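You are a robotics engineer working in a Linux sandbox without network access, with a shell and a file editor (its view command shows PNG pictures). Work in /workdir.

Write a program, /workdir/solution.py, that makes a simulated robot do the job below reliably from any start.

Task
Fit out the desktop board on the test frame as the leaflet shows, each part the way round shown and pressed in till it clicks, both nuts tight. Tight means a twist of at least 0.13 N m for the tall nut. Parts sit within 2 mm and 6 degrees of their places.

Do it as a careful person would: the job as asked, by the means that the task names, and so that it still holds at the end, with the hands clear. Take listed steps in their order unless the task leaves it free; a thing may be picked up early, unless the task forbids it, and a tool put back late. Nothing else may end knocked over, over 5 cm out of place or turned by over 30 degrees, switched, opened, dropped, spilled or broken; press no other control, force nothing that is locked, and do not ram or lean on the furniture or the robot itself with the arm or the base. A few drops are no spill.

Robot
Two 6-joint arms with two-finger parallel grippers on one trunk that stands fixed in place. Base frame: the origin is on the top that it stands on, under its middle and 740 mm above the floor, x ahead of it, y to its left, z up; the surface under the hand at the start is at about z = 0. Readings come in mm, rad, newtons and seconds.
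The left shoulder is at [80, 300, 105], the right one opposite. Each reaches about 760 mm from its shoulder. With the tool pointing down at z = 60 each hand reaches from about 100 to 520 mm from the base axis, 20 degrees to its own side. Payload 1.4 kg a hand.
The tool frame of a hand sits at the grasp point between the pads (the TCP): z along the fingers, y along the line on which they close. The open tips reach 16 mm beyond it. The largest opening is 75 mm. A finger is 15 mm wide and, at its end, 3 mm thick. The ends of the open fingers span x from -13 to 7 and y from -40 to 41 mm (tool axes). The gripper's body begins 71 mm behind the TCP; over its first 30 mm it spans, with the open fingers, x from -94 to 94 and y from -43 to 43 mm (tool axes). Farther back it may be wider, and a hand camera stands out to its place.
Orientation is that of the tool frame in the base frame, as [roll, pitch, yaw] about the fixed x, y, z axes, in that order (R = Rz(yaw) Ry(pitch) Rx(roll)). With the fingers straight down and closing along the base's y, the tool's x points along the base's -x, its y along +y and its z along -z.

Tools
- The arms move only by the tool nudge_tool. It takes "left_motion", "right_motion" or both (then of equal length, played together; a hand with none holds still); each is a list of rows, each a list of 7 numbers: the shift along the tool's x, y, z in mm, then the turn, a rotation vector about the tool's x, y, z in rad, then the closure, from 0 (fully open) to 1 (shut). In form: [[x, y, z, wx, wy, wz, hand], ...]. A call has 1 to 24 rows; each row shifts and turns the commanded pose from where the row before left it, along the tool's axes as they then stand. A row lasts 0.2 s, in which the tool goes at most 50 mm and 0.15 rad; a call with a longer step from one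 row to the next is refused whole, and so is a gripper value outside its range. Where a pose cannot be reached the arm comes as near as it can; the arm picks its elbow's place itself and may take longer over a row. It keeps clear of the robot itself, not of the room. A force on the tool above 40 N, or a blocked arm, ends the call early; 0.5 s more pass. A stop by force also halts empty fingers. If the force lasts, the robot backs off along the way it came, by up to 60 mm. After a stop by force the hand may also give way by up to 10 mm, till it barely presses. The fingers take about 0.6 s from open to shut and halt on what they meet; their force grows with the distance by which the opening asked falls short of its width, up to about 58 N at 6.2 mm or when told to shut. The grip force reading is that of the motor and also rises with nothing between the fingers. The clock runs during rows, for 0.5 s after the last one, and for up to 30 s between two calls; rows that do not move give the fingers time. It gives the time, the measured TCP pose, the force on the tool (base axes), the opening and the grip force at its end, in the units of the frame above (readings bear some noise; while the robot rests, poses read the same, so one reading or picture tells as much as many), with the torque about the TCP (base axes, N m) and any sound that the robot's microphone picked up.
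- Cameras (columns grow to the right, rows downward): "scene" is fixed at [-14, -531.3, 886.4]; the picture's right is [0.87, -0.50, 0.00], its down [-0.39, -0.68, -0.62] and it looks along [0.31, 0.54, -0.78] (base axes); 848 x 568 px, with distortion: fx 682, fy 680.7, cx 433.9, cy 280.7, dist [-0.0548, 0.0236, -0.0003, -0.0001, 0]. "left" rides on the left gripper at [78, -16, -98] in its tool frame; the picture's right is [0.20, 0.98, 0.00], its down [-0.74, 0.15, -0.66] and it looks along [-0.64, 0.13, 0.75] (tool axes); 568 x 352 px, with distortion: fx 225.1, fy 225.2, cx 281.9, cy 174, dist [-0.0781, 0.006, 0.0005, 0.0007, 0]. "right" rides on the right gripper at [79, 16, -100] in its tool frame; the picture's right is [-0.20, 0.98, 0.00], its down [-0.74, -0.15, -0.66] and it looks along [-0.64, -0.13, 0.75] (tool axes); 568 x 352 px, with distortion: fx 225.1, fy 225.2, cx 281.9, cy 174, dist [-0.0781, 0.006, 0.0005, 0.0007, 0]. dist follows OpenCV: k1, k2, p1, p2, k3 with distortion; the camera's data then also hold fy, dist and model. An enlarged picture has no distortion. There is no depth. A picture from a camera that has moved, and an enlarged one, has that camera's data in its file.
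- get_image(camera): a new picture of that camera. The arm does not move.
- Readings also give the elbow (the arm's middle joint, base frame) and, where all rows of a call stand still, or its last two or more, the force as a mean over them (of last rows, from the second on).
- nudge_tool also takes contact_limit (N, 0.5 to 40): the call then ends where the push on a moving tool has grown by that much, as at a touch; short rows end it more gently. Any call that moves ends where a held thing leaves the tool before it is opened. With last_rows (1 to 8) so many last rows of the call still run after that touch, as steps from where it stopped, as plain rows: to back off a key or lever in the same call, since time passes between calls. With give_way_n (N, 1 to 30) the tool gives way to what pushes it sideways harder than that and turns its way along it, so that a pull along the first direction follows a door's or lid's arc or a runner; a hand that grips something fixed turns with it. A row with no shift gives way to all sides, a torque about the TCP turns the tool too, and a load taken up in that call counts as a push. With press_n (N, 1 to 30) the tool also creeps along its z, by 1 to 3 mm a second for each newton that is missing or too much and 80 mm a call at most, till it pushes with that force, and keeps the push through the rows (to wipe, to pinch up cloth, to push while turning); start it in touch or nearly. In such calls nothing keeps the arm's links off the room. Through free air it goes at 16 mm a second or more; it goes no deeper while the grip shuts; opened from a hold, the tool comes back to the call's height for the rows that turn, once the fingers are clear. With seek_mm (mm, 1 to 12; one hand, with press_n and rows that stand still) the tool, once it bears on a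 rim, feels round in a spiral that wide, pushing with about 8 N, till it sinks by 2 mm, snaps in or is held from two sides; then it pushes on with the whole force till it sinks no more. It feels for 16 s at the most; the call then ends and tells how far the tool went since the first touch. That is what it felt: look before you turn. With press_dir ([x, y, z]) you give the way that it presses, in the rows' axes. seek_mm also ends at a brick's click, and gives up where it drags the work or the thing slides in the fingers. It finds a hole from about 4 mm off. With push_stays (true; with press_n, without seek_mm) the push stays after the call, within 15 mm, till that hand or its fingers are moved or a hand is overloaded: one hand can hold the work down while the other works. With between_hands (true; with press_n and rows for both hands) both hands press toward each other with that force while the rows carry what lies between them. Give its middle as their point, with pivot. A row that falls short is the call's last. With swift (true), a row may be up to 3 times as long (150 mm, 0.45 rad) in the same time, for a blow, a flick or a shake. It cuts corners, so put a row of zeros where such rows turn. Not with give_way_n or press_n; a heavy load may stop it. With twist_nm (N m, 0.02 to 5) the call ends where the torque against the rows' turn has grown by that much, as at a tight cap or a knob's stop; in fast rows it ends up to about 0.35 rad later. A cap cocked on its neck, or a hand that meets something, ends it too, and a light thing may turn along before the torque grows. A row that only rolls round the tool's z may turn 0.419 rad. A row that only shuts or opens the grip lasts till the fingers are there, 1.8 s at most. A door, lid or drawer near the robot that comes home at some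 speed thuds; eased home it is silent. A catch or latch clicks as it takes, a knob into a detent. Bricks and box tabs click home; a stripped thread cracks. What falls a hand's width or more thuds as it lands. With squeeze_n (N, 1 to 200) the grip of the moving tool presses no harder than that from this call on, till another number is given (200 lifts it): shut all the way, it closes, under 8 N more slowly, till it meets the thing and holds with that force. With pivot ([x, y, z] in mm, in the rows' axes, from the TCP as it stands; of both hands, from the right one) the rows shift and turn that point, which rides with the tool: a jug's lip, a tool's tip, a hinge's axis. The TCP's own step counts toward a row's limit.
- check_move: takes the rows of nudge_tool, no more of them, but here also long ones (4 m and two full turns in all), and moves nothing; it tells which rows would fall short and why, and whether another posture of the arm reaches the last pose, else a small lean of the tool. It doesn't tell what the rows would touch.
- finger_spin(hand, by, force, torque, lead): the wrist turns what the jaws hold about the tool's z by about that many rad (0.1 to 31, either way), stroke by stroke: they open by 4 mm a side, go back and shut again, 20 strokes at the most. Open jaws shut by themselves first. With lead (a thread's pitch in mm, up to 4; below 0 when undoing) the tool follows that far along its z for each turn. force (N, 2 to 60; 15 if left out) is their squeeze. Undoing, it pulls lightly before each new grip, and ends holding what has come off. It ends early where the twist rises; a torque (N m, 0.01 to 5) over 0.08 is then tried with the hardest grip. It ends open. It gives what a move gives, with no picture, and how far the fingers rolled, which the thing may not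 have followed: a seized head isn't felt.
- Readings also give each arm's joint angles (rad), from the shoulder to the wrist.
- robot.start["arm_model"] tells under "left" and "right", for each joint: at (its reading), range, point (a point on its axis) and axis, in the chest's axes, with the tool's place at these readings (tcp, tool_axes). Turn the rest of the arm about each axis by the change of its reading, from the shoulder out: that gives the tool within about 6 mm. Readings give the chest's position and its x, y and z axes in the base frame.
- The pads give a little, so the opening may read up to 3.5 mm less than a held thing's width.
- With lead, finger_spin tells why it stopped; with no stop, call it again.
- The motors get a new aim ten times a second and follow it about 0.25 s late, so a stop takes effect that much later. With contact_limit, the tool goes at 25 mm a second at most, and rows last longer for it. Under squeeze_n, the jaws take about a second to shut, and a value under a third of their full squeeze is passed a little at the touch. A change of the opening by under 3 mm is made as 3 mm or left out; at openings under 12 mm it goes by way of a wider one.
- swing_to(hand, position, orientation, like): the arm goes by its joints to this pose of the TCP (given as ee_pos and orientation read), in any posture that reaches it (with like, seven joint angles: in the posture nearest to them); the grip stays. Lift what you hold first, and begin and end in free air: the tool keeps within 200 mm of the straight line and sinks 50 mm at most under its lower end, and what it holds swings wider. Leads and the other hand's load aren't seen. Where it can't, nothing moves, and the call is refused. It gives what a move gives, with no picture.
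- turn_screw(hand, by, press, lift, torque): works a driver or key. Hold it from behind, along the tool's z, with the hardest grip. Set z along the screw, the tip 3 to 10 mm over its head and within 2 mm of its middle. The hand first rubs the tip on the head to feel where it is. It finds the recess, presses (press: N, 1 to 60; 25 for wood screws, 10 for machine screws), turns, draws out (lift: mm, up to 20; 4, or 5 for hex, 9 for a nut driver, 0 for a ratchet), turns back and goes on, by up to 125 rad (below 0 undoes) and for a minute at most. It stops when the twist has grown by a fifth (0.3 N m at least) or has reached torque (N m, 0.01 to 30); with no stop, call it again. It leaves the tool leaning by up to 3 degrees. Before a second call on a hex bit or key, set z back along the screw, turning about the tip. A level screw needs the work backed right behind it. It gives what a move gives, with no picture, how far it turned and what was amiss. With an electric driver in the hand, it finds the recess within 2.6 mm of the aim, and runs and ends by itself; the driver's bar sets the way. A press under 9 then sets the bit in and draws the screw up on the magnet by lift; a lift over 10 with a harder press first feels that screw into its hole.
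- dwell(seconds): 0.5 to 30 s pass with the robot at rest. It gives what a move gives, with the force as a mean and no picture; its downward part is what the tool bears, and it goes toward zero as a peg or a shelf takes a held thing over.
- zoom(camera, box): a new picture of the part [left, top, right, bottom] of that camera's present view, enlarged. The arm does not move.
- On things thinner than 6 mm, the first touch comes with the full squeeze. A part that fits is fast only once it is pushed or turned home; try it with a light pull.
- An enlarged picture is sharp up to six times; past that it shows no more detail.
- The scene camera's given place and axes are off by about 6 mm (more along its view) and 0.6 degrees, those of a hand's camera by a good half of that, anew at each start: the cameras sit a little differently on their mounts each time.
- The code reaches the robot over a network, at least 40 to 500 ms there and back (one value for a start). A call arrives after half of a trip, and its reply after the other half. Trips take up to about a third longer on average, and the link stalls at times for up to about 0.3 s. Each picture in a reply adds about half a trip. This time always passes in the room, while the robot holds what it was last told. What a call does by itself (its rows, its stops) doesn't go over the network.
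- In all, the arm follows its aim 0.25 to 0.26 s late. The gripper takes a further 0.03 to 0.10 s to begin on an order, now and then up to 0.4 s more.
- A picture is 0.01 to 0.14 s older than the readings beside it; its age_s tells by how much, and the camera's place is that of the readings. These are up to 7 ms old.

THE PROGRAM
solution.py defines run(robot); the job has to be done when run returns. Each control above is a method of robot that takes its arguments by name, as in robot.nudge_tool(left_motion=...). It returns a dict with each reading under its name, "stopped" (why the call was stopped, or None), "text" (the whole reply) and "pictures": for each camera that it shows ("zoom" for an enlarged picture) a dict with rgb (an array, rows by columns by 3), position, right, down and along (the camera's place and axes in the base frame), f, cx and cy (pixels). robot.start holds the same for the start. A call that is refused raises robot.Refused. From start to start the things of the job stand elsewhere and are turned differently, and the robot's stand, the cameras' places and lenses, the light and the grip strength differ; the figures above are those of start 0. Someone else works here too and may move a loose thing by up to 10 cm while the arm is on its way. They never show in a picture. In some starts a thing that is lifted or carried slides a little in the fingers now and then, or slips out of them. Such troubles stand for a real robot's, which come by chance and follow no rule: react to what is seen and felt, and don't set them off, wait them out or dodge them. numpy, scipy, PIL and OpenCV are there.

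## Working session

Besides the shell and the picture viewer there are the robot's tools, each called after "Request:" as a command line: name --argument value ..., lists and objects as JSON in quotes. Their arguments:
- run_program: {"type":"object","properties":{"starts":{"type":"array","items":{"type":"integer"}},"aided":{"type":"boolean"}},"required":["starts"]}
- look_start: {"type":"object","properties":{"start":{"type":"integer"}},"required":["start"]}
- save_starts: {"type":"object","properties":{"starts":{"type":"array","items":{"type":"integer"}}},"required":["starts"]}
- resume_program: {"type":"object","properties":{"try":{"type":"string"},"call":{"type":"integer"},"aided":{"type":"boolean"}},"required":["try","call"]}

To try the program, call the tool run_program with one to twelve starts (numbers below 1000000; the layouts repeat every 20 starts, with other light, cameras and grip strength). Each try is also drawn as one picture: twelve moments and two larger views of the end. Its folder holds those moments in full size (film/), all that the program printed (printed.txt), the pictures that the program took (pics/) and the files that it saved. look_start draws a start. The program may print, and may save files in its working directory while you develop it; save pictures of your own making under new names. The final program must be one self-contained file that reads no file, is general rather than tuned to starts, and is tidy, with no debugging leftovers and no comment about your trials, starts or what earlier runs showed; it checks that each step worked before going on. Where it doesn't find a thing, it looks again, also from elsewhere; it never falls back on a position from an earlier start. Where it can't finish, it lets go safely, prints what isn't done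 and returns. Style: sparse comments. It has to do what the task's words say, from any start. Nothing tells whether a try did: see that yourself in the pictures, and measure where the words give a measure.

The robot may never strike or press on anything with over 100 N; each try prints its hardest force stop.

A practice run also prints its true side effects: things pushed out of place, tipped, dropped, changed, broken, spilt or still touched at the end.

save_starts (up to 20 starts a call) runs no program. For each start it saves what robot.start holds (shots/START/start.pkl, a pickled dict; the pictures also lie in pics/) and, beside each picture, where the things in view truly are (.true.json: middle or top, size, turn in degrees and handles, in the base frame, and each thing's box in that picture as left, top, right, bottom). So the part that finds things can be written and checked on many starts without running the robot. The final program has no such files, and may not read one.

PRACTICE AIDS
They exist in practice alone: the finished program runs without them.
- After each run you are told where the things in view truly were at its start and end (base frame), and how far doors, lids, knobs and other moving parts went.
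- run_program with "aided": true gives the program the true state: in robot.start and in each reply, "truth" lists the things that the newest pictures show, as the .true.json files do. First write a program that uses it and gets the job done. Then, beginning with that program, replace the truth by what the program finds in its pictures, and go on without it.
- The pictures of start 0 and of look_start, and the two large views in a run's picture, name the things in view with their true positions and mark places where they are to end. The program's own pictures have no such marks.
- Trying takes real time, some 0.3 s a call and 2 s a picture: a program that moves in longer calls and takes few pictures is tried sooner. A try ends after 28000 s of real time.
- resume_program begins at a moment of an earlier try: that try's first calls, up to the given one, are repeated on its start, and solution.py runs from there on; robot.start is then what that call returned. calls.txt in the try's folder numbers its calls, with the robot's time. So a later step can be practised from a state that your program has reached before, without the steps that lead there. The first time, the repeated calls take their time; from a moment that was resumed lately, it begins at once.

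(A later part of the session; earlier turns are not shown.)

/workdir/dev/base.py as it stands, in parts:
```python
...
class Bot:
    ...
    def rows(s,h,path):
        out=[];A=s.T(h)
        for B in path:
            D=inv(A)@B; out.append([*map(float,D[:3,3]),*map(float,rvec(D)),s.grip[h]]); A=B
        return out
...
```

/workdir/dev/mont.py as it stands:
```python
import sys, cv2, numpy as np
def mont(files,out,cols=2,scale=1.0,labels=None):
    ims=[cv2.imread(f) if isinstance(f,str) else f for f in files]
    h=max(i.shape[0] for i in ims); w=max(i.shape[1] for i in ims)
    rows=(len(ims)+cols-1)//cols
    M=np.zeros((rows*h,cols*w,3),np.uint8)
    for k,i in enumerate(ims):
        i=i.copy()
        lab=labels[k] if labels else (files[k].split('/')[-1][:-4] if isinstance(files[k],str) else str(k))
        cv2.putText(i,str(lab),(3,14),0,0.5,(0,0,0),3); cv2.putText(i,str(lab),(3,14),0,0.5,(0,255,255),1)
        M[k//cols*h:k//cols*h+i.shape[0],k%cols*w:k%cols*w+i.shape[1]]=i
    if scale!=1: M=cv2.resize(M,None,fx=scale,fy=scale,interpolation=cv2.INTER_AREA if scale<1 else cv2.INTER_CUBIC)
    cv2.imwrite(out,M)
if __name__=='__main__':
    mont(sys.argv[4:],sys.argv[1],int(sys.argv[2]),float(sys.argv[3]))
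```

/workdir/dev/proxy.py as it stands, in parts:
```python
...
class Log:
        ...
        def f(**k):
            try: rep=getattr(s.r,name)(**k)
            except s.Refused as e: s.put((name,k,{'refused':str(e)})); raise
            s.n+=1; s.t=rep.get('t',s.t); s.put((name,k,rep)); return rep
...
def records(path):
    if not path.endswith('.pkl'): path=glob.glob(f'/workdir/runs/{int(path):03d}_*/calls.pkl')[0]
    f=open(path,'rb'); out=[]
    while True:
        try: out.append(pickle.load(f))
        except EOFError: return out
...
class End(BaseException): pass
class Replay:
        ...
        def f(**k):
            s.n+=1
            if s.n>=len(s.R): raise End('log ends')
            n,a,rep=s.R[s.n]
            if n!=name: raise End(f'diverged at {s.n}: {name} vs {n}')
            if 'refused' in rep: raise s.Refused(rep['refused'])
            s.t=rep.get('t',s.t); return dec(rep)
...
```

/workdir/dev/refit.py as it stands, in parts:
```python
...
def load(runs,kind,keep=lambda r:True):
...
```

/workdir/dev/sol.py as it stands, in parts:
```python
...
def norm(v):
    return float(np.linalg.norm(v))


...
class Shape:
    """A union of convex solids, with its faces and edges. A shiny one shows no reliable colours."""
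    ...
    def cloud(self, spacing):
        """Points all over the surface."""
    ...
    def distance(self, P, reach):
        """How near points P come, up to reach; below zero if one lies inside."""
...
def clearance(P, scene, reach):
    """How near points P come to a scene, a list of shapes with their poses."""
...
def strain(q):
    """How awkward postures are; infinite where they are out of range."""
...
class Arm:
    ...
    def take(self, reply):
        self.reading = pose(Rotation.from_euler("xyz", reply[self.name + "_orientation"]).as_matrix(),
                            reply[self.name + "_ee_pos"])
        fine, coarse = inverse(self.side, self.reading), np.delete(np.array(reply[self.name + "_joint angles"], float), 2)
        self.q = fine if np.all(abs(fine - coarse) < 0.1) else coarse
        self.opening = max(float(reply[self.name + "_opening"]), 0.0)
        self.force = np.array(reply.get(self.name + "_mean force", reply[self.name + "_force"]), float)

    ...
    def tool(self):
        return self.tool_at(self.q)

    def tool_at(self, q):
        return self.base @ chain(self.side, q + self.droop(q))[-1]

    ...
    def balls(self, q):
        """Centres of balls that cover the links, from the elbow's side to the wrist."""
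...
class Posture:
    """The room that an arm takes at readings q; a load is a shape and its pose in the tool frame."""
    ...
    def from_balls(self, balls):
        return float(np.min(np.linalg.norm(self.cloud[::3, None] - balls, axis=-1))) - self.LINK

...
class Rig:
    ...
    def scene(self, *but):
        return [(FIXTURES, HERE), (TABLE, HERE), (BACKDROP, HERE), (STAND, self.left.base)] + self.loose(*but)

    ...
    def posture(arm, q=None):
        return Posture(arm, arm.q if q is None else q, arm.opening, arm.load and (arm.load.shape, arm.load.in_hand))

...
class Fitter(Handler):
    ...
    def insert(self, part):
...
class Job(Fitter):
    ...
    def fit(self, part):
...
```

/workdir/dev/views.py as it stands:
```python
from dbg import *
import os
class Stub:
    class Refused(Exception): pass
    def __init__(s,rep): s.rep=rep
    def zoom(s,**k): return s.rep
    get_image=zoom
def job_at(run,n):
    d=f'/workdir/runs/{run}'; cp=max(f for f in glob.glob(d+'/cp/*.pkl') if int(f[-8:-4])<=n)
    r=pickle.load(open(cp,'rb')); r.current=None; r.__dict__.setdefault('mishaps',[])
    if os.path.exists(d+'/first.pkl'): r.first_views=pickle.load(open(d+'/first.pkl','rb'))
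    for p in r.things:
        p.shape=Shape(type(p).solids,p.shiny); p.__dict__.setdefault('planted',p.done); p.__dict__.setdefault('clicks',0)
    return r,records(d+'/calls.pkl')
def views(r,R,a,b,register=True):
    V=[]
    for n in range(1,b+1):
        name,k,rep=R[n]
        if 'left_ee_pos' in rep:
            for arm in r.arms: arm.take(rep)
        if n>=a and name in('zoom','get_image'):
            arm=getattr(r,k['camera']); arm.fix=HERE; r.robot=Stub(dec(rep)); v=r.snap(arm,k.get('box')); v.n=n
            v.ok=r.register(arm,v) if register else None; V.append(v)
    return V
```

```bash
cd /workdir; cat > dev/at.py <<'EOF'
"""at.py RUN N...: replays with the run's code from the last checkpoint; dumps the job at each trouble up to call N -> runs/RUN/tr/n.pkl"""
import sys,os,importlib.util,pickle,glob
sys.path.insert(0,'/workdir/dev')
run=sys.argv[1]; d=f'/workdir/runs/{run}'
spec=importlib.util.spec_from_file_location('sol',f'/workdir/dev/sol_{run[:3]}.py'); sol=importlib.util.module_from_spec(spec); sys.modules['sol']=sol; spec.loader.exec_module(sol)
from dbg import *
os.makedirs(d+'/tr',exist_ok=True); R=records(d+'/calls.pkl')
live=[i for i,r in enumerate(R) if 'refused' not in r[2]]
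def before(owner,name,f):
    g=getattr(owner,name)
    def h(*a,**k): f(*a,**k); return g(*a,**k)
    setattr(owner,name,h)
def dump(job,n):
    robot,V=job.robot,job.first_views; job.robot=job.first_views=None; pickle.dump(job,open(f'{d}/tr/{n:04d}.pkl','wb')); job.robot,job.first_views=robot,V
def count(): return sum(1 for r in R[1:robot.n+1] if 'refused' not in r[2])
def on_trouble(self):
    n=count()
    if n not in done: done.add(n); dump(self,n); print(run,n,sys.exc_info()[1])
    if n>=N: raise End('ok')
def on_call(self,*a,**k):
    if count()==N: dump(self,N)
    if count()>N: raise End('ok')
before(Job,'withdraw',on_trouble); before(Rig,'call',on_call)
before(Rig,'route',lambda self,arm,goal:setattr(self,'last_route',(arm.name,arm.q.copy(),goal)))
before(Rig,'play',lambda self,arm,path,**k:setattr(self,'last_play',(arm.name,arm.q.copy(),np.array(path))))
sol.print=lambda *a:None; sol.ATTEMPTS=4; done=set()
for N in map(int,sys.argv[2:]):
    cp=max(f for f in glob.glob(d+'/cp/*.pkl') if int(f[-8:-4])<N); n0=int(cp[-8:-4])
    job=pickle.load(open(cp,'rb')); job.first_views=pickle.load(open(d+'/first.pkl','rb'))
    for p in job.things: p.shape=Shape(type(p).solids,p.shiny)
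    robot=Replay.__new__(Replay); robot.R=R; robot.n=live[n0]; robot.t=0; job.robot=robot
    k=len([f for f in glob.glob(d+'/cp/*.pkl') if f<cp])
    try: job.fit(job.things[k])
    except End as e:
        if str(e)!='ok': print(run,N,e)
    except Trouble as e: print(e)
EOF
cat >> dev/views.py <<'EOF'
def state(run,n):
    d=f'/workdir/runs/{run}'; r=pickle.load(open(f'{d}/tr/{n:04d}.pkl','rb'))
    for p in r.things: p.shape=Shape(type(p).solids,p.shiny)
    return r
EOF
(python3 dev/at.py 024_start2 906 1047; python3 dev/at.py 024_start6 189 1175;  python3 dev/at.py 024_start9 170 979; python3 dev/at.py 024_start16 343) > /tmp/o1 2>&1 & (python3 dev/at.py 024_start5 872 310; python3 dev/at.py 024_start19 64 244 1316;  python3 dev/at.py 024_start3 272 564; python3 dev/at.py 024_start11 281) > /tmp/o2 2>&1; wait; cat /tmp/o1 /tmp/o2
```

```text
<function run at 0x7f7bf1c72980> 906 no free way for the left arm
<function run at 0x7f7bf1c72980> 1047 no free way for the left arm
<function run at 0x7fb5457ba980> 189 no free way for the right arm
<function run at 0x7fb5457ba980> 1175 no free way for the right arm
<function run at 0x7f7a0ac0e980> 170 no free way for the right arm
<function run at 0x7f7a0ac0e980> 979 an arm is in the way
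<function run at 0x7fb5a9ca2980> 343 an arm is in the way
<function run at 0x7f3b57472980> 872 no free way for the right arm
<function run at 0x7f3b57472980> 310 nudge_tool was refused: row 1 steps farther than a row can; nothing moved
<function run at 0x7f2b84126980> 64 an arm is in the way
<function run at 0x7f2b84126980> 236 an arm is in the way
<function run at 0x7f2b84126980> 244 an arm is in the way
<function run at 0x7f2b84126980> 1316 an arm is in the way
<function run at 0x7f24a9b86980> 272 an arm is in the way
<function run at 0x7f24a9b86980> 556 an arm is in the way
<function run at 0x7f24a9b86980> 564 an arm is in the way
<function run at 0x7f7cf7ee6980> 281 nudge_tool was refused: row 1 steps farther than a row can; nothing moved
```

```bash
cd /workdir; sed -i 's/^run=sys.argv\[1\]; d=f.\/workdir\/runs\/{run}./RUN=run=sys.argv[1]; d=f"\/workdir\/runs\/{run}"/; s/print(run,/print(RUN,/g' dev/at.py; cat > /tmp/t2.py <<'EOF'
import sys; sys.path.insert(0,'/workdir/dev')
from views import *
def detail(r,arm,q):
    P=r.posture(arm,q); O=r.posture(arm.other); sc=r.scene()
    links=np.min(np.linalg.norm(P.balls[:, None] - O.balls, axis=-1)) - 2 * P.LINK
    return f'scene{clearance(P.cloud,sc,30):.0f} self{P.from_balls(P.balls[2:12]):.0f} balls{clearance(P.balls[8:],sc,80)-42:.0f} links{links-10:.0f} fb{P.from_balls(O.balls)-10:.0f},{O.from_balls(P.balls)-10:.0f} hands{clearance(P.cloud,O.shapes,30):.0f} z{P.cloud[:,2].min():.0f}'
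if __name__=='__main__':
  for run,n in (('024_start2',906),('024_start2',1047),('024_start6',189),('024_start6',1175),('024_start9',170),('024_start5',872)):
    r=state(run,n); name,q,goal=r.last_route; arm=getattr(r,name)
    print(run,n,name,'q',q,'goal',goal,'other',arm.other.q,'load',arm.load and arm.load.name,arm.other.load and arm.other.load.name)
    print('   start',detail(r,arm,q)); print('   goal ',detail(r,arm,goal),strain(goal),arm.tool_at(goal)[:3,3],arm.tool_at(goal)[:3,2], 'other',arm.other.tool[:3,3],arm.other.tool[:3,2])
EOF
python3 /tmp/t2.py
```

```text
024_start2 906 left q [-0.44  0.04  1.27  1.44  1.57 -0.01] goal [ 1.95 -0.78  2.58  0.75  2.58 -1.17] other [0.85 0.41 1.41 1.09 0.77 0.86] load None power module
   start scene30 self70 balls38 links297 fb284,173 hands30 z205
   goal  scene30 self66 balls38 links262 fb151,139 hands9 z92 0.007999169752000674 [-198.16  205.82  146.44] [ 0.68 -0.58 -0.44] other [-143.47  180.41  143.91] [-0.45  0.59 -0.68]
024_start2 1047 left q [ 1.21 -0.94  2.99 -0.71  1.68 -0.73] goal [-0.45  0.05  1.25  1.45  1.57  0.  ] other [ 0.46 -0.04  2.09  0.63  0.41  1.33] load None graphics card
   start scene30 self119 balls20 links328 fb183,138 hands8 z61
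   goal  scene30 self70 balls38 links448 fb468,261 hands30 z203 0.5136111111111112 [-20.99 534.15 219.87] [ 0.34  0.15 -0.93] other [-109.26   77.41  183.21] [-0.26  0.9  -0.35]
024_start6 189 right q [-0.46  0.04  1.27  1.43  1.56  0.  ] goal [ 1.56 -0.54  2.65 -0.03  2.45 -1.25] other [ 0.83 -0.29  2.33  0.23  1.53  1.77] load None nut
   start scene30 self83 balls38 links341 fb385,235 hands30 z201
   goal  scene30 self98 balls20 links159 fb111,53 hands6 z99 0.0 [-129.78   43.03  135.88] [ 0.78  0.54 -0.33] other [-81.61  89.76 121.01] [ 0.47 -0.6  -0.65]
024_start6 1175 right q [ 1.45 -0.11  1.96  0.97  2.34 -1.24] goal [-0.45  0.05  1.25  1.45  1.57  0.  ] other [0.53 0.23 1.84 0.97 0.76 1.9 ] load None graphics card
   start scene30 self85 balls9 links134 fb114,136 hands15 z118
   goal  scene30 self81 balls38 links420 fb425,243 hands30 z203 0.5136111111111112 [ -22.46 -329.26  220.16] [ 0.33 -0.14 -0.93] other [-66.2   92.93 113.46] [-0.3  -0.68 -0.67]
024_start9 170 right q [-0.45  0.04  1.25  1.45  1.57  0.01] goal [ 1.61 -0.55  2.62 -0.    2.47 -1.31] other [ 0.8  -0.28  2.32  0.33  1.54  1.75] load None nut
   start scene30 self82 balls38 links340 fb377,235 hands30 z202
   goal  scene30 self96 balls22 links159 fb111,53 hands4 z104 0.0 [-138.26   47.08  140.66] [ 0.76  0.56 -0.33] other [-92.28  95.6  125.15] [ 0.49 -0.58 -0.65]
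024_start5 872 right q [-0.46  0.04  1.27  1.44  1.57  0.  ] goal [ 2.22 -0.47  2.34  1.31  2.54 -0.44] other [ 1.14 -0.01  1.94  0.59  1.37  1.73] load None power module
   start scene30 self85 balls38 links215 fb257,144 hands30 z202
   goal  scene30 self33 balls38 links188 fb123,76 hands17 z100 0.06446669018132503 [-235.26 -181.95  141.57] [ 0.71  0.46 -0.54] other [-189.43 -148.36  118.85] [ 0.1  -0.57 -0.82]
```

```bash
cd /workdir; cat > /tmp/t3.py <<'EOF'
import sys; sys.path.insert(0,'/workdir/dev'); sys.path.insert(0,'/tmp')
from t2 import *
import re
for run,n in (('024_start9',979),('024_start16',343),('024_start19',64),('024_start19',236),('024_start19',244),('024_start19',1316),('024_start3',272),('024_start3',556),('024_start3',564)):
    r=state(run,n); name,q,path=r.last_play; arm=getattr(r,name); R=[x for x in records(f'/workdir/runs/{run}/calls.pkl') if 'refused' not in x[2]]
    txt=[l for l in R[n][2]['text'].split('\n') if 'would meet' in l]
    print(run,n,name,len(path),'rows',len(R[n][1][name+'_motion']),'load',arm.load and arm.load.name,arm.other.load and arm.other.load.name,[t[:330] for t in txt])
    print('   now ',detail(r,arm,arm.q),arm.q,'other',arm.other.q); print('   goal',detail(r,arm,path[-1]),path[-1])
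EOF
python3 /tmp/t3.py
```

```text
024_start9 979 right 9 rows 9 load beeper None ['right hand out of reach, approached as far as the arm can: row 2 (row 2: the arm would meet the other arm; short by 5.0 mm and 0.052 rad)']
   now  scene5 self97 balls15 links46 fb175,27 hands30 z14 [0.47 0.72 1.05 1.36 1.53 0.97] other [ 1.21  0.2   1.5   0.71  2.39 -0.41]
   goal scene3 self99 balls25 links39 fb177,22 hands30 z12 [0.49 0.69 1.11 1.31 1.59 1.01]
024_start16 343 left 5 rows 5 load None None ["left hand out of reach, approached as far as the arm can: row 4 (row 4: the arm would meet the robot's body; short by 3.0 mm and 0.0 rad)"]
   now  scene7 self57 balls38 links526 fb592,623 hands30 z-13 [-1.12 -0.07  2.46  1.33  1.52  1.48] other [-0.45  0.05  1.25  1.45  1.57 -0.01]
   goal scene6 self59 balls38 links526 fb591,623 hands30 z-20 [-1.13 -0.07  2.49  1.3   1.53  1.48]
024_start19 64 right 26 rows 2 load None None ['right hand out of reach, approached as far as the arm can: row 2 (row 2: the arm would meet the other arm; short by 9.0 mm and 0.035 rad)']
   now  scene26 self100 balls7 links-1 fb51,136 hands30 z17 [ 1.47  0.87  0.96  1.18  2.11 -1.7 ] other [-0.45  0.04  1.25  1.45  1.58  0.01]
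   goal scene18 self101 balls2 links-8 fb50,146 hands30 z8 [ 1.49  0.89  0.97  1.16  2.12 -1.73]
024_start19 236 right 9 rows 9 load nut None ['right hand out of reach, approached as far as the arm can: row 1 (row 1: the arm would meet the other arm; short by 4.0 mm and 0.0 rad)']
   now  scene9 self96 balls38 links28 fb138,56 hands30 z41 [0.59 0.41 1.34 1.34 1.6  1.57] other [1.3  0.3  1.39 1.24 2.47 1.71]
   goal scene3 self100 balls38 links25 fb145,48 hands30 z23 [0.59 0.41 1.41 1.27 1.59 1.57]
024_start19 244 right 10 rows 10 load nut None ['right hand out of reach, approached as far as the arm can: row 1 (row 1: the arm would meet the other arm; short by 3.0 mm and 0.0 rad)']
   now  scene9 self95 balls38 links21 fb150,45 hands30 z43 [0.59 0.42 1.32 1.35 1.59 1.57] other [1.29 0.26 1.3  1.27 2.44 1.69]
   goal scene3 self100 balls38 links19 fb161,41 hands30 z23 [0.6  0.42 1.41 1.27 1.6  1.57]
024_start19 1316 right 14 rows 14 load graphics card None ["right hand out of reach, approached as far as the arm can: row 14 (row 14: the arm would meet the robot's body; short by 5.0 mm and 0.052 rad)"]
   now  scene11 self26 balls32 links268 fb356,384 hands30 z1 [1.28 0.02 2.34 1.09 2.58 0.43] other [-0.45  0.06  1.24  1.45  1.56 -0.  ]
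   goal scene7 self27 balls27 links269 fb356,391 hands30 z-1 [1.31 0.04 2.38 1.07 2.63 0.41]
024_start3 272 right 4 rows 4 load None nut ["right hand out of reach, approached as far as the arm can: row 4 (row 4: the arm would meet the robot's body; short by 4.0 mm and 0.0 rad)"]
   now  scene29 self81 balls38 links252 fb171,149 hands10 z57 [ 0.31 -1.34  2.74  0.41  0.61 -0.14] other [ 0.91 -0.29  2.26  0.23  0.66 -1.21]
   goal scene24 self76 balls38 links256 fb174,152 hands14 z57 [ 0.27 -1.35  2.74  0.44  0.57 -0.16]
024_start3 556 left 24 rows 24 load None None ["left hand out of reach, approached as far as the arm can: row 24 (row 24: the arm would meet the robot's body; short by 31.0 mm and 0.0 rad)"]
   now  scene0 self45 balls26 links416 fb447,547 hands30 z28 [-0.77 -0.77  2.64  1.22  0.96  0.75] other [-0.47  0.03  1.27  1.44  1.57 -0.01]
   goal scene-2 self54 balls-5 links417 fb443,548 hands30 z-5 [-0.76 -0.76  2.77  1.1   0.98  0.76]
024_start3 564 left 9 rows 9 load None None ["left hand out of reach, approached as far as the arm can: row 9 (row 9: the arm would meet the robot's body; short by 26.0 mm and 0.017 rad)"]
   now  scene20 self14 balls38 links318 fb369,410 hands30 z23 [ 1.09 -0.44  2.45  1.16  1.9  -0.38] other [-0.47  0.03  1.27  1.44  1.57 -0.01]
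   goal scene7 self17 balls38 links314 fb367,413 hands30 z-3 [ 1.1  -0.38  2.53  1.03  1.9  -0.37]
```

```bash
cd /workdir; cat > /tmp/t3.py <<'EOF'
import sys; sys.path.insert(0,'/workdir/dev'); sys.path.insert(0,'/tmp')
from views import *
class Nom(Arm):
    base=HERE
    def __init__(s,a): s.side=a.side; s.opening=a.opening; s.q=a.q
    def droop(s,q): return 0*q
def near(P,O):
    D=np.linalg.norm(P.balls[:, None] - O.balls, axis=-1); i,j=np.unravel_index(D.argmin(),D.shape); s=f'links{D.min()-84:.0f}({i},{j})'
    for A,B in((P,O),(O,P)):
        D=np.linalg.norm(A.cloud[:,None]-B.balls,axis=-1); i,j=np.unravel_index(D.argmin(),D.shape); s+=f' hand{app(inv(A.tool),A.cloud[i]).round()}-ball{j}:{D.min()-42:.0f}'
    D=np.linalg.norm(P.cloud[:,None]-O.cloud,axis=-1); i,j=np.unravel_index(D.argmin(),D.shape); s+=f' hands{D.min():.0f}{app(inv(P.tool),P.cloud[i]).round()}{app(inv(O.tool),O.cloud[j]).round()}'
    return s
def body(P):
    s=''
    for k,sol_ in enumerate(STAND.solids):
        S=Shape([sol_]); d=[S.distance(p[None],200) for p in P.cloud]; i=np.argmin(d); b=[S.distance(p[None],200)-42 for p in P.balls[3:]]; j=np.argmin(b)
        if d[i]<60: s+=f' s{k}:hand{d[i]:.0f}{P.cloud[i].round()}'
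        if b[j]<40: s+=f' s{k}:ball{j+3}:{b[j]:.0f}{P.balls[j+3].round()}'
    D=np.linalg.norm(P.cloud[:,None]-P.balls[:12],axis=-1); i,j=np.unravel_index(D.argmin(),D.shape); s+=f' self{app(inv(P.tool),P.cloud[i]).round()}-ball{j}:{D.min()-42:.0f}'
    return s
for run,n in (('024_start9',979),('024_start19',64),('024_start19',236),('024_start19',244),('024_start16',343),('024_start19',1316),('024_start3',272),('024_start3',556),('024_start3',564)):
    r=state(run,n); name,q,path=r.last_play; arm=getattr(r,name); R=[x for x in records(f'/workdir/runs/{run}/calls.pkl') if 'refused' not in x[2]]
    a,o=Nom(arm),Nom(arm.other); P,O=Posture(a,a.q,a.opening),Posture(o,o.q,o.opening)
    print(run,n,name,near(P,O) if 'other arm' in R[n][2]['text'] else body(P), 'elbow',R[n][2][name+'_elbow'],P.balls[6].round())
EOF
python3 /tmp/t3.py | sed 's/\. / /g; s/\.\]/]/g; s/\[ */[/g; s/  */ /g'
```

```text
024_start9 979 right links39(7,16) hand[105 0 -127]-ball15:153 hand[-95 34 -59]-ball9:27 hands18[94 -0 -127][6 -10 16] elbow [233.0, -212.1, 303.1] [233 -213 303]
024_start19 64 right links-7(16,2) hand[-95 -47 -86]-ball0:38 hand[105 -32 -91]-ball16:138 hands176[75 -6 -122][105 -32 -91] elbow [83.0, -79.1, 275.0] [83 -79 275]
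024_start19 236 right links30(8,16) hand[75 -6 -122]-ball15:138 hand[-95 -47 -59]-ball15:56 hands26[14 -47 -73][-8 -13 13] elbow [165.0, -230.0, 346.9] [165 -230 347]
024_start19 244 right links23(8,16) hand[105 0 -127]-ball15:148 hand[-95 -47 -59]-ball12:45 hands28[14 -47 -86][-5 -13 16] elbow [164.8, -229.1, 347.0] [165 -229 346]
024_start16 343 left s4:hand19[117 356 40] s5:hand25[114 355 49] self[-40 47 -59]-ball0:12 elbow [60.9, 302.0, 368.0] [61 302 368]
024_start19 1316 right s0:ball16:16[138 -35 147] s2:hand53[146 -167 75] s3:hand16[107 -252 121] self[105 0 -127]-ball1:4 elbow [66.9, -276.0, 369.1] [67 -276 369]
024_start3 272 right s3:hand12[90 -250 97] s3:ball3:20[-43 -333 135] self[105 32 -127]-ball0:4 elbow [-166.0, -373.0, 164.9] [-166 -372 165]
024_start3 556 left s4:hand56[137 368 78] s5:hand4[113 303 130] s5:ball3:23[8 250 200] self[-27 47 -86]-ball0:4 elbow [-58.1, 186.1, 295.0] [-58 186 294]
024_start3 564 left s4:hand52[150 233 74] s5:hand21[108 289 156] self[105 -32 -127]-ball2:2 elbow [18.0, 380.9, 344.1] [18 381 344]
```

```bash
cd /workdir; cat > dev/nom.py <<'EOF'
from views import *
class Nom(Arm):
    base=HERE
    def __init__(s,name,rep): s.name=name; s.side=1 if name=='right' else -1; s.take(rep)
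    def droop(s,q): return 0*q
def allposes():
    f='/tmp/allposes.pkl'; D=pickle.load(open(f,'rb')) if os.path.exists(f) else {}
    for d in sorted(glob.glob('/workdir/runs/0[2-9][0-9]_*')):
        if d in D or not os.path.exists(d+'/calls.pkl'): continue
        R=[x for x in records(d+'/calls.pkl') if 'refused' not in x[2]]
        D[d]=[(n,{k:v for k,v in x[2].items() if k.startswith(('left_','right_'))},'other' if 'meet the other arm' in x[2].get('text','') else 'body' if 'would meet' in x[2].get('text','') else '', 'left' if 'left_motion' in x[1] else 'right') for n,x in enumerate(R) if x[0]=='nudge_tool']
    pickle.dump(D,open(f,'wb')); return D
EOF
cat > /tmp/t4.py <<'EOF'
import sys; sys.path.insert(0,'/workdir/dev')
from nom import *
D=allposes(); rows=[]
NF=2*len(FINGER_CLOUD)
def md(A,B): return cKDTree(A).query(B)[0].min()
for d,L in D.items():
    for n,rep,ev,h in L:
        a,o=Nom('left',rep),Nom('right',rep); P,O=Posture(a,a.q,a.opening),Posture(o,o.q,o.opening)
        if md(np.vstack([P.balls,P.tool[:3,3]]),np.vstack([O.balls,O.tool[:3,3]]))>220: continue
        f=lambda g:min(g(P,O),g(O,P))
        rows.append((d[-12:],n,ev,[f(lambda A,B:md(A.balls[6:10],B.balls[16:]))-84, f(lambda A,B:md(A.balls[6:10],B.balls[13:16]))-84,f(lambda A,B:md(A.balls[10:],B.balls[10:]))-84, f(lambda A,B:md(A.cloud[:NF],B.cloud[NF:])),md(P.cloud[NF:],O.cloud[NF:]),f(lambda A,B:md(A.cloud,B.balls[:10]))-42,f(lambda A,B:md(A.cloud,B.balls[10:]))-42]))
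X=np.array([r[3] for r in rows]); ev=np.array([r[2]=='other' for r in rows])
print('knee-motor knee-wrist wrist-wrist finger-body body-body hand-upper hand-fore')
for r in rows:
    if r[2]=='other': print(r[0],r[1],np.round(r[3]).astype(int))
for k in range(X.shape[1]): print(k,np.round(np.unique(np.round(X[~ev,k]))[:14]).astype(int))
EOF
python3 /tmp/t4.py
```

```text
knee-motor knee-wrist wrist-wrist finger-body body-body hand-upper hand-fore
s/022_start0 452 [ 36  77  60  54 113  44  29]
s/022_start0 461 [ 35  76  59  54 112  45  29]
s/022_start0 464 [ 36  76  59  54 112  45  29]
s/022_start0 467 [ 35  76  59  54 112  45  29]
s/022_start0 470 [ 36  76  59  54 112  45  29]
s/022_start0 473 [ 35  76  59  53 112  45  29]
s/022_start0 476 [ 35  76  59  53 112  45  29]
s/022_start0 664 [185 177  87  49  73 208   0]
s/022_start0 959 [-2 39 -5 27 33 48 34]
s/022_start1 226 [ 35  80  55  38 102  50  27]
s/022_start4 780 [198 180  96  68  90 156   3]
s/022_start4 783 [198 180  96  68  90 156   3]
s/022_start4 786 [198 180  96  68  90 156   3]
s/022_start4 789 [199 180  96  68  90 156   3]
s/022_start4 792 [199 180  96  68  90 156   3]
s/022_start4 795 [199 180  96  68  90 156   3]
s/022_start4 798 [199 180  96  68  90 156   3]
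s/022_start4 801 [199 180  96  68  90 156   3]
s/022_start4 1292 [214 211  84  55  67 230   7]
s/022_start4 1404 [209 207  79  52  60 230   5]
s/022_start4 1409 [209 207  79  52  60 230   5]
/024_start19 64 [ 97  87 202 192 176  38 138]
/024_start19 65 [ 97  87 202 192 176  38 138]
/024_start19 233 [31 53 45 26 55 77 56]
/024_start19 236 [30 53 45 26 55 77 56]
/024_start19 241 [23 61 38 28 71 67 45]
/024_start19 244 [23 61 39 28 71 67 45]
/024_start19 249 [25 54 39 27 55 69 53]
/024_start19 273 [23 54 38 27 65 70 46]
/024_start19 278 [20 47 30 25 48 79 47]
/024_start19 281 [20 47 30 24 49 79 47]
s/024_start9 970 [38 82 85 12 66 27 30]
s/024_start9 979 [39 83 90 18 75 27 33]
0 [12 17 21 22 23 24 25 26 27 28 30 31 32 33]
1 [46 50 53 54 55 56 59 60 61 62 63 64 65 66]
2 [ 2  3  4  5  7  8  9 11 13 15 16 17 18 19]
3 [ 1  2  3  4  5  6  8  9 10 11 12 13 14 15]
4 [ 3  4  5  6  7  8 10 11 12 13 14 15 16 17]
5 [29 31 32 38 44 45 46 47 48 49 50 51 52 53]
6 [-7 -4  2  3  4  5  6  7  8  9 10 11 12 14]
```

```bash
cd /workdir; cat > /tmp/t5.py <<'EOF'
import sys; sys.path.insert(0,'/workdir/dev')
from nom import *
D=allposes(); rows=[]
def md(A,B): return cKDTree(A).query(B)[0].min()
S=[Shape([s]) for s in STAND.solids]; seen=set()
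for d,L in D.items():
    for n,rep,ev,h in L:
        a=Nom(h,rep); key=(h,*np.round(a.q,2))
        if key in seen and not ev: continue
        seen.add(key); P=Posture(a,a.q,a.opening); o=2 if h=='right' else 4
        rows.append((d[-12:],n,ev,[md(P.cloud,P.balls[:1])-42,md(P.cloud,P.balls[1:7])-42,md(P.cloud,P.balls[7:12])-42,S[o].distance(P.cloud,99),S[o+1].distance(P.cloud,99),min(s.distance(P.cloud,99) for s in S[:2]),min(s.distance(P.balls[3:],141) for s in S[:2])-42,min(s.distance(P.balls[8:],141) for s in S[2:])-42,md(P.balls[:4],P.balls[12:])-84],a.q))
X=np.array([r[3] for r in rows]); ev=np.array([r[2]=='body' for r in rows])
print('hand-b0 hand-upper hand-fore hand-plate hand-rod hand-trunk balls-trunk balls-shoulder wrist-upper')
for r in rows:
    if r[2]=='body': print(r[0],r[1],np.round(r[3]).astype(int),r[4])
for k in range(X.shape[1]): print(k,np.round(np.unique(np.round(X[~ev,k]))[:14]).astype(int))
EOF
python3 /tmp/t5.py
```

```text
hand-b0 hand-upper hand-fore hand-plate hand-rod hand-trunk balls-trunk balls-shoulder wrist-upper
s/022_start1 241 [226 175  85  99  99  99  99  99 197] [ 0.57  0.28  1.6   1.2   1.57 -1.03]
s/022_start1 262 [227 178  86  99  99  99  99  99 196] [ 0.57  0.29  1.61  1.19  1.58 -1.05]
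s/022_start1 1340 [163 123  86  99  99  99  99  99 180] [ 0.85  0.22  1.77  1.19  1.66 -0.75]
s/022_start4 981 [300 238  95  99  99  99  99  99 215] [0.87 0.52 1.41 0.92 1.95 0.84]
s/022_start4 1011 [300 239  95  99  99  99  99  99 214] [0.87 0.51 1.42 0.91 1.95 0.84]
s/022_start4 1036 [300 237  94  99  99  99  99  99 216] [0.87 0.52 1.4  0.94 1.95 0.84]
s/022_start4 1056 [300 237  94  99  99  99  99  99 215] [0.87 0.51 1.4  0.93 1.95 0.84]
s/022_start4 1083 [301 237  94  99  99  99  99  99 215] [0.87 0.52 1.4  0.93 1.94 0.84]
s/022_start4 1128 [302 236  94  99  99  99  99  99 216] [0.88 0.52 1.39 0.94 1.95 0.85]
s/022_start4 1153 [301 238  95  99  99  99  99  99 215] [0.87 0.52 1.41 0.92 1.94 0.84]
s/022_start4 1180 [303 237  94  99  99  99  99  99 216] [0.87 0.53 1.4  0.93 1.95 0.85]
s/022_start4 1205 [301 238  95  99  99  99  99  99 215] [0.87 0.52 1.41 0.92 1.94 0.84]
s/022_start4 1230 [302 238  95  99  99  99  99  99 215] [0.87 0.52 1.41 0.92 1.95 0.86]
s/022_start4 1255 [303 235  93  99  99  99  99  99 217] [0.87 0.53 1.38 0.95 1.95 0.85]
s/022_start4 1282 [302 239  95  99  99  99  99  99 214] [0.87 0.52 1.42 0.91 1.95 0.86]
s/022_start4 1332 [302 238  95  99  99  99  99  99 215] [0.87 0.52 1.41 0.92 1.95 0.85]
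s/022_start4 1424 [304 239  95  99  99  99  99  99 214] [0.87 0.52 1.42 0.91 1.95 0.87]
s/022_start4 1429 [304 239  95  99  99  99  99  99 213] [0.88 0.52 1.42 0.91 1.95 0.87]
s/022_start4 1430 [304 240  95  99  99  99  99  99 213] [0.88 0.52 1.43 0.9  1.95 0.87]
s/022_start4 1431 [304 240  96  99  99  99  99  99 213] [0.87 0.52 1.43 0.9  1.96 0.87]
s/022_start4 1432 [304 240  96  99  99  99  99  99 213] [0.87 0.52 1.43 0.9  1.96 0.87]
/024_start16 343 [12 31 77 19 25 99 99 70 73] [-1.12 -0.07  2.46  1.33  1.52  1.48]
/024_start19 1316 [  5   4  70  53  16  67  16  99 110] [1.28 0.02 2.34 1.09 2.58 0.43]
/024_start19 1319 [  5   4  67  68  16  68  36  99 114] [ 1.28 -0.03  2.3   1.17  2.6   0.41]
/024_start19 1322 [  5   3  66  67  16  66  33  99 114] [ 1.29 -0.02  2.3   1.18  2.61  0.4 ]
s/024_start3 272 [ 4 37 92 69 12 99 99 64 53] [ 0.31 -1.34  2.74  0.41  0.61 -0.14]
s/024_start3 273 [ 4 37 91 69 11 99 99 64 53] [ 0.3  -1.34  2.74  0.41  0.6  -0.14]
s/024_start3 556 [ 4 17 75 56  4 99 99 28 39] [-0.77 -0.77  2.64  1.22  0.96  0.75]
s/024_start3 564 [20  2 84 52 21 83 87 65 86] [ 1.09 -0.44  2.45  1.16  1.9  -0.38]
0 [ 5  7  8  9 10 11 13 14 15 16 17 18 19 20]
1 [ 1  6  7  8 10 15 16 17 19 20 21 22 23 24]
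2 [38 44 50 52 53 54 55 57 58 59 60 61 62 63]
3 [ 8 10 11 14 16 17 19 20 24 27 30 32 36 37]
4 [ 3 14 15 16 17 18 19 20 21 22 23 24 25 26]
5 [-12  -4   3   6   7   8   9  10  13  14  15  16  17  18]
6 [-25 -23 -22 -21 -20 -15 -11  -9  -6  -3   0   5   6   7]
7 [11 12 16 17 20 21 23 24 25 26 27 28 29 30]
8 [-2  9 10 15 18 20 21 22 23 25 26 27 29 30]
```

```bash
cd /workdir; python3 - <<'EOF'
import sys; sys.path.insert(0,'/workdir/dev')
from proxy import *
R=[x for x in records('/workdir/runs/022_start4/calls.pkl') if 'refused' not in x[2]]
print([l[:250] for l in R[981][2]['text'].split('\n') if 'would meet' in l])
EOF
python3 dev/lg.py 024_start2 568 890 | cut -c1-190
```

```text
["left hand out of reach, approached as far as the arm can: row 1 (row 1: the arm would meet the robot's body; short by 0.0 mm and 0.0 rad)"]

572 inspect memory stick e0.70 c0.70 t0.70 at (15.2 250.0 -20.8) z (-0.00 -0.00 1.00)
572 plan memory stick 1.6 ['l tip(0 -4 17) z(0.0 -0.5 -0.9) w6.6']
572 -- grasp memory stick | l jaws 22.6 | e0.74 a0.85 c0.5 | e0.76 a0.88 c0.5 | l jaws 18.9 G54
579 ## memory stick: the fingers do not shut on the memory stick
579 -- withdraw  | l jaws 28.9 | r jaws 10.0
586 inspect memory stick e0.73 c0.70 t0.73 at (14.5 251.0 -22.7) z (0.04 0.01 1.00)
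586 plan memory stick 1.9 ['r tip(0 4 17) z(0.0 0.5 -0.9) w6.6']
586 -- grasp memory stick | r jaws 23.0 | e0.76 a0.87 c0.6 | e0.77 a0.89 c0.6 | r jaws 18.9 G55
594 ## memory stick: the fingers do not shut on the memory stick
594 -- withdraw  | r jaws 28.9
601 inspect memory stick e0.83 c0.68 t0.83 at (14.8 250.4 -22.9) z (0.01 0.01 1.00)
601 plan memory stick 3.6 ['l tip(0 -4 17) z(0.0 -0.5 -0.9) w6.6']
601 -- grasp memory stick | l jaws 22.9 | e0.79 a0.86 c0.5 | e0.76 a0.85 c0.5 | l jaws 5.9 G55 | e0.70 c0.6
610 plan memory stick 0.2 ['l tip(1 -5 17) z(0.0 -0.5 -0.9) w6.6']
610 -- hover memory stick
612 e0.80 a0.00 c0.63 seat(0.1 0.1 39.6 0.3 -0.1 -0.2)
617 e0.77 a0.88 c0.67 seat(0.7 -0.4 39.2 0.4 -0.0 -0.2)
622 e0.80 a0.87 c0.66 seat(0.1 0.2 19.2 0.1 -0.2 0.1)
623 l 13 P6} tip (-46.0 -27.5 23.3) F (2 -1 6) open 5.9 G55  
627 e0.78 a0.83 c0.63 seat(0.6 -0.0 6.4 -0.3 0.1 0.3)
628 l 8 P14} tip (-45.3 -27.6 22.9) F (1 0 14) open 5.9 G55  
629 l 6 P1} tip (-45.3 -27.7 24.1) F (-1 3 5) open 5.9 G55  
629 -- let_go memory stick | l jaws 22.8
635 e0.77 a0.84 c0.63 seat(0.5 -0.0 5.9 -0.6 0.7 0.3)
635 -- shove memory stick | -- grasp memory stick | r jaws 22.9
639 e0.76 a0.85 c0.73 seat(0.5 -0.3 5.7 -0.9 0.7 0.3)
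641 e0.74 a0.84 c0.64 seat(0.4 -0.4 6.0 -0.8 1.0 0.1)
643 r jaws 5.9 G55
644 r 8 P14} tip (-44.4 -79.5 23.3) F (0 1 14) open 5.9 G55  
645 r 8 P22} tip (-45.3 -80.1 22.3) F (-0 2 22) open 5.9 G55  
646 r 8 P30} tip (-46.9 -81.5 18.1) F (-1 4 29) open 5.9 G54  
647 r 6 P1} tip (-44.4 -79.4 24.0) F (-3 -1 7) open 5.9 G55  
647 -- let_go memory stick | r jaws 22.8
651 e0.77 a0.84 c0.71 seat(0.5 -0.6 5.5 -0.5 1.6 0.1)
651 -- shove memory stick | -- grasp memory stick | r jaws 22.8
654 e0.70 a0.89 c0.79 seat(0.6 0.2 4.9 -0.2 2.2 0.4)
656 e0.74 a0.89 c0.79 seat(0.7 0.9 3.7 0.3 2.4 0.4)
658 r jaws 5.9 G55
659 r 8 P14} tip (-43.8 29.6 21.9) F (1 5 15) open 5.9 G55  
660 r 8 P22} tip (-44.7 28.7 20.5) F (0 5 22) open 5.9 G55  
661 r 8 P30} tip (-45.7 27.6 17.0) F (0 6 28) open 5.9 G55  
662 r 6 P1} tip (-43.9 29.6 22.2) F (-4 -2 8) open 5.9 G55  
662 -- let_go memory stick | r jaws 22.8
666 e0.73 a0.88 c0.78 seat(0.6 1.8 2.4 1.0 3.6 0.5)
666 ## memory stick: the memory stick is not in its socket
666 -- withdraw  | -- stands memory stick
673 e0.66 a0.86 c0.61 seat(-1.1 -0.1 5.1 -0.7 5.4 -0.2)
677 e0.67 a0.86 c0.63 seat(-1.1 -0.2 5.0 -0.8 5.5 -0.2)
677 -- shove memory stick | -- grasp memory stick | r jaws 22.8
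681 e0.73 a0.84 c0.77 seat(0.9 -0.6 5.0 -0.9 1.1 0.2)
683 e0.76 a0.83 c0.64 seat(0.3 -0.5 5.2 -0.4 2.8 0.2)
685 r jaws 5.9 G56
686 r 8 P14} tip (-44.0 -79.1 23.0) F (0 4 15) open 5.9 G56  
687 r 8 P22} tip (-45.2 -80.1 21.5) F (0 5 22) open 5.9 G55  
688 r 8 P30} tip (-47.6 -81.7 13.9) F (-0 4 27) open 5.9 G55  
689 r 6 P1} tip (-45.0 -79.9 19.0) F (-4 -1 7) open 5.9 G56  
689 -- let_go memory stick | r jaws 22.8
693 e0.71 a0.83 c0.74 seat(0.3 -0.2 2.8 1.6 1.9 -0.3)
693 -- shove memory stick | -- grasp memory stick | r jaws 22.8
696 e0.75 a0.89 c0.80 seat(-0.1 0.5 2.0 2.1 3.5 -0.1)
698 e0.71 a0.89 c0.78 seat(0.1 1.2 1.1 2.6 3.5 -0.1)
700 r jaws 5.9 G55
701 r 8 P14} tip (-45.4 28.2 17.1) F (1 3 13) open 5.9 G55  {'heard': 'snap'}
702 r 6 P1} tip (-45.3 28.4 17.6) F (-3 -3 4) open 5.9 G55  
702 -- let_go memory stick | r jaws 22.9
706 e0.68 a0.87 c0.84 seat(2.1 1.0 -0.4 1.1 -0.3 0.2)
706 ## memory stick: the memory stick is not in its socket
706 -- withdraw 
707 ## FAILED the memory stick could not be fitted
707 -- withdraw  | ## > memory stick
712 inspect memory stick e0.75 c0.68 t0.75 at (-36.9 249.9 -22.2) z (0.05 0.00 1.00)
712 plan memory stick 1.0 ['l tip(0 -2 16) z(0.0 -0.3 -1.0) w6.6']
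712 -- grasp memory stick | l jaws 22.8 | e0.76 a0.87 c0.5 | e0.78 a0.85 c0.5 | l jaws 5.9 G55 | e0.76 c0.5
721 plan memory stick -0.5 ['l tip(0 -2 15) z(0.0 -0.3 -1.0) w6.6']
721 -- hover memory stick | e0.76 c0.6 | e0.76 a0.79 c0.6
733 e0.74 a0.79 c0.68 seat(1.4 0.4 17.6 1.3 0.1 0.4)
738 e0.75 a0.77 c0.69 seat(-0.0 0.7 17.8 0.1 0.2 -0.2)
743 e0.76 a0.77 c0.64 seat(0.1 -1.0 19.6 -1.1 0.8 -0.3)
748 e0.68 a0.77 c0.65 seat(1.1 -0.1 17.7 -0.3 -0.4 -0.0)
753 e0.70 a0.78 c0.68 seat(0.8 -0.1 18.7 0.2 -0.3 -0.0)
754 l 13 P6} tip (-69.8 -25.9 22.5) F (3 -6 5) open 5.9 G55  
758 e0.78 a0.75 c0.66 seat(0.6 -0.4 6.9 0.1 0.4 0.1)
759 l 8 P14} tip (-70.3 -25.6 20.8) F (2 -3 13) open 5.9 G55  
760 l 6 P1} tip (-70.7 -26.1 21.7) F (-4 7 4) open 5.9 G55  
760 -- let_go memory stick | l jaws 22.8
766 e0.79 a0.76 c0.70 seat(0.8 -0.2 5.4 -0.1 0.3 0.0)
766 -- shove memory stick | -- grasp memory stick | r jaws 22.9
770 e0.77 a0.80 c0.73 seat(0.7 -0.2 5.5 -0.2 -0.1 0.0)
772 e0.73 a0.76 c0.66 seat(0.6 -0.2 5.6 -0.0 -0.2 0.1)
774 r jaws 5.9 G56
775 r 8 P14} tip (-70.2 -79.7 24.5) F (1 1 15) open 5.9 G55  
776 r 8 P22} tip (-70.0 -80.2 24.1) F (-0 2 22) open 5.9 G54  
777 r 8 P30} tip (-72.5 -81.8 19.8) F (-1 3 29) open 5.9 G55  
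778 r 6 P1} tip (-70.1 -79.6 25.1) F (-2 -1 8) open 5.9 G55  
778 -- let_go memory stick | r jaws 22.8
782 e0.78 a0.79 c0.71 seat(0.7 0.1 5.3 0.8 -0.0 0.1)
782 -- shove memory stick | -- grasp memory stick | r jaws 22.8
785 e0.67 a0.86 c0.81 seat(1.5 -0.2 5.3 -0.3 -1.3 -0.1)
787 e0.83 a0.82 c0.77 seat(0.3 0.5 4.0 0.5 1.5 0.1)
789 r jaws 5.9 G55
790 r 8 P14} tip (-69.5 27.6 21.1) F (-0 2 15) open 5.9 G55  
791 r 8 P22} tip (-70.1 26.6 20.0) F (-0 4 22) open 5.9 G55  
792 r 8 P30} tip (-71.4 25.2 15.6) F (-1 5 29) open 5.9 G55  
793 r 6 P1} tip (-69.7 27.9 21.6) F (-2 -1 9) open 5.9 G55  
793 -- let_go memory stick | r jaws 22.9
797 e0.75 a0.84 c0.79 seat(0.6 1.4 2.7 1.5 2.3 0.5)
797 ## memory stick: the memory stick is not in its socket
797 -- withdraw  | -- stands memory stick
804 e0.71 a0.76 c0.71 seat(0.8 -0.1 4.9 -0.2 0.6 0.1)
808 e0.69 a0.76 c0.71 seat(0.9 -0.2 4.8 -0.2 0.3 0.1)
808 -- shove memory stick | -- grasp memory stick | r jaws 22.9
812 e0.77 a0.80 c0.73 seat(0.6 -0.1 4.9 0.2 1.0 0.1)
814 e0.74 a0.76 c0.67 seat(0.6 0.0 5.0 0.5 1.3 0.0)
816 r jaws 6.0 G55
817 r 8 P14} tip (-69.5 -79.2 20.6) F (-0 2 15) open 5.9 G55  
818 r 8 P22} tip (-69.9 -79.3 20.0) F (-1 3 22) open 5.9 G55  
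819 r 8 P30} tip (-72.0 -80.6 15.8) F (-1 5 28) open 5.9 G55  
820 r 6 P1} tip (-69.6 -78.8 21.0) F (-2 -1 7) open 5.9 G55  
820 -- let_go memory stick | r jaws 22.9
824 e0.76 a0.80 c0.73 seat(0.6 0.0 4.9 0.5 1.4 -0.0)
824 -- shove memory stick | -- grasp memory stick | r jaws 22.9
827 e0.70 a0.86 c0.81 seat(0.4 0.6 3.8 0.7 2.6 0.2)
829 e0.76 a0.84 c0.80 seat(0.3 1.1 2.9 1.2 3.1 0.2)
831 r jaws 5.9 G55
832 r 8 P14} tip (-70.1 28.4 18.0) F (-1 2 14) open 5.9 G55  
833 r 8 P22} tip (-70.6 28.3 15.2) F (-1 3 21) open 5.9 G55  
834 r 8 P30} tip (-72.0 26.8 11.7) F (0 4 28) open 5.9 G55  
835 r 6 P1} tip (-70.1 28.5 16.9) F (-3 -3 8) open 5.9 G55  
835 -- let_go memory stick | r jaws 22.8
839 e0.67 a0.82 c0.84 seat(2.7 1.0 1.2 -0.2 -0.9 0.7)
839 ## memory stick: the memory stick is not in its socket
839 -- withdraw  | -- stands memory stick
846 e0.73 a0.80 c0.67 seat(0.0 0.0 2.4 -1.6 3.0 0.2)
850 e0.73 a0.81 c0.67 seat(0.0 -0.1 2.3 -1.6 3.0 0.2)
850 -- shove memory stick | -- grasp memory stick | r jaws 22.8
854 e0.76 a0.78 c0.74 seat(0.1 -0.0 2.5 -1.5 2.9 0.2)
856 e0.75 a0.77 c0.69 seat(-0.1 0.3 2.8 -0.9 3.2 0.4)
858 r jaws 6.0 G55
859 r 8 P14} tip (-70.1 -78.8 16.3) F (1 0 13) open 5.9 G55  {'heard': 'snap'}
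860 r 6 P1} tip (-70.2 -78.7 16.8) F (-2 -2 4) open 5.9 G55  
860 -- let_go memory stick | r jaws 22.9
864 e0.71 a0.79 c0.72 seat(0.2 0.7 0.5 0.8 2.1 0.1)
864 -- shove memory stick | -- grasp memory stick | r jaws 22.9
867 e0.68 a0.86 c0.79 seat(-0.2 1.1 -1.3 1.2 3.7 0.3)
869 e0.70 a0.86 c0.79 seat(-0.2 1.5 -2.0 1.3 3.9 0.3)
871 r jaws 5.9 G55
872 r 8 P14} tip (-70.2 28.4 15.6) F (2 5 14) open 5.9 G55  
873 r 8 P22} tip (-71.4 27.1 13.5) F (1 3 22) open 5.9 G55  
874 r 6 P1} tip (-70.2 28.8 15.8) F (-3 -4 6) open 5.9 G55  
874 -- let_go memory stick | r jaws 22.8
878 e0.67 a0.83 c0.84 seat(2.1 1.4 -1.8 1.3 0.1 0.5)
878 ## memory stick: the memory stick is not in its socket
878 -- withdraw  | -- stands memory stick
885 e0.70 a0.72 c0.51 seat(-0.1 -0.2 0.5 -0.1 3.4 0.2)
889 e0.70 a0.73 c0.52 seat(-0.1 -0.2 0.6 -0.1 3.4 0.2)
889 ## ok memory stick 0.3 0.7 3.4 k1
889 ## > power module
```

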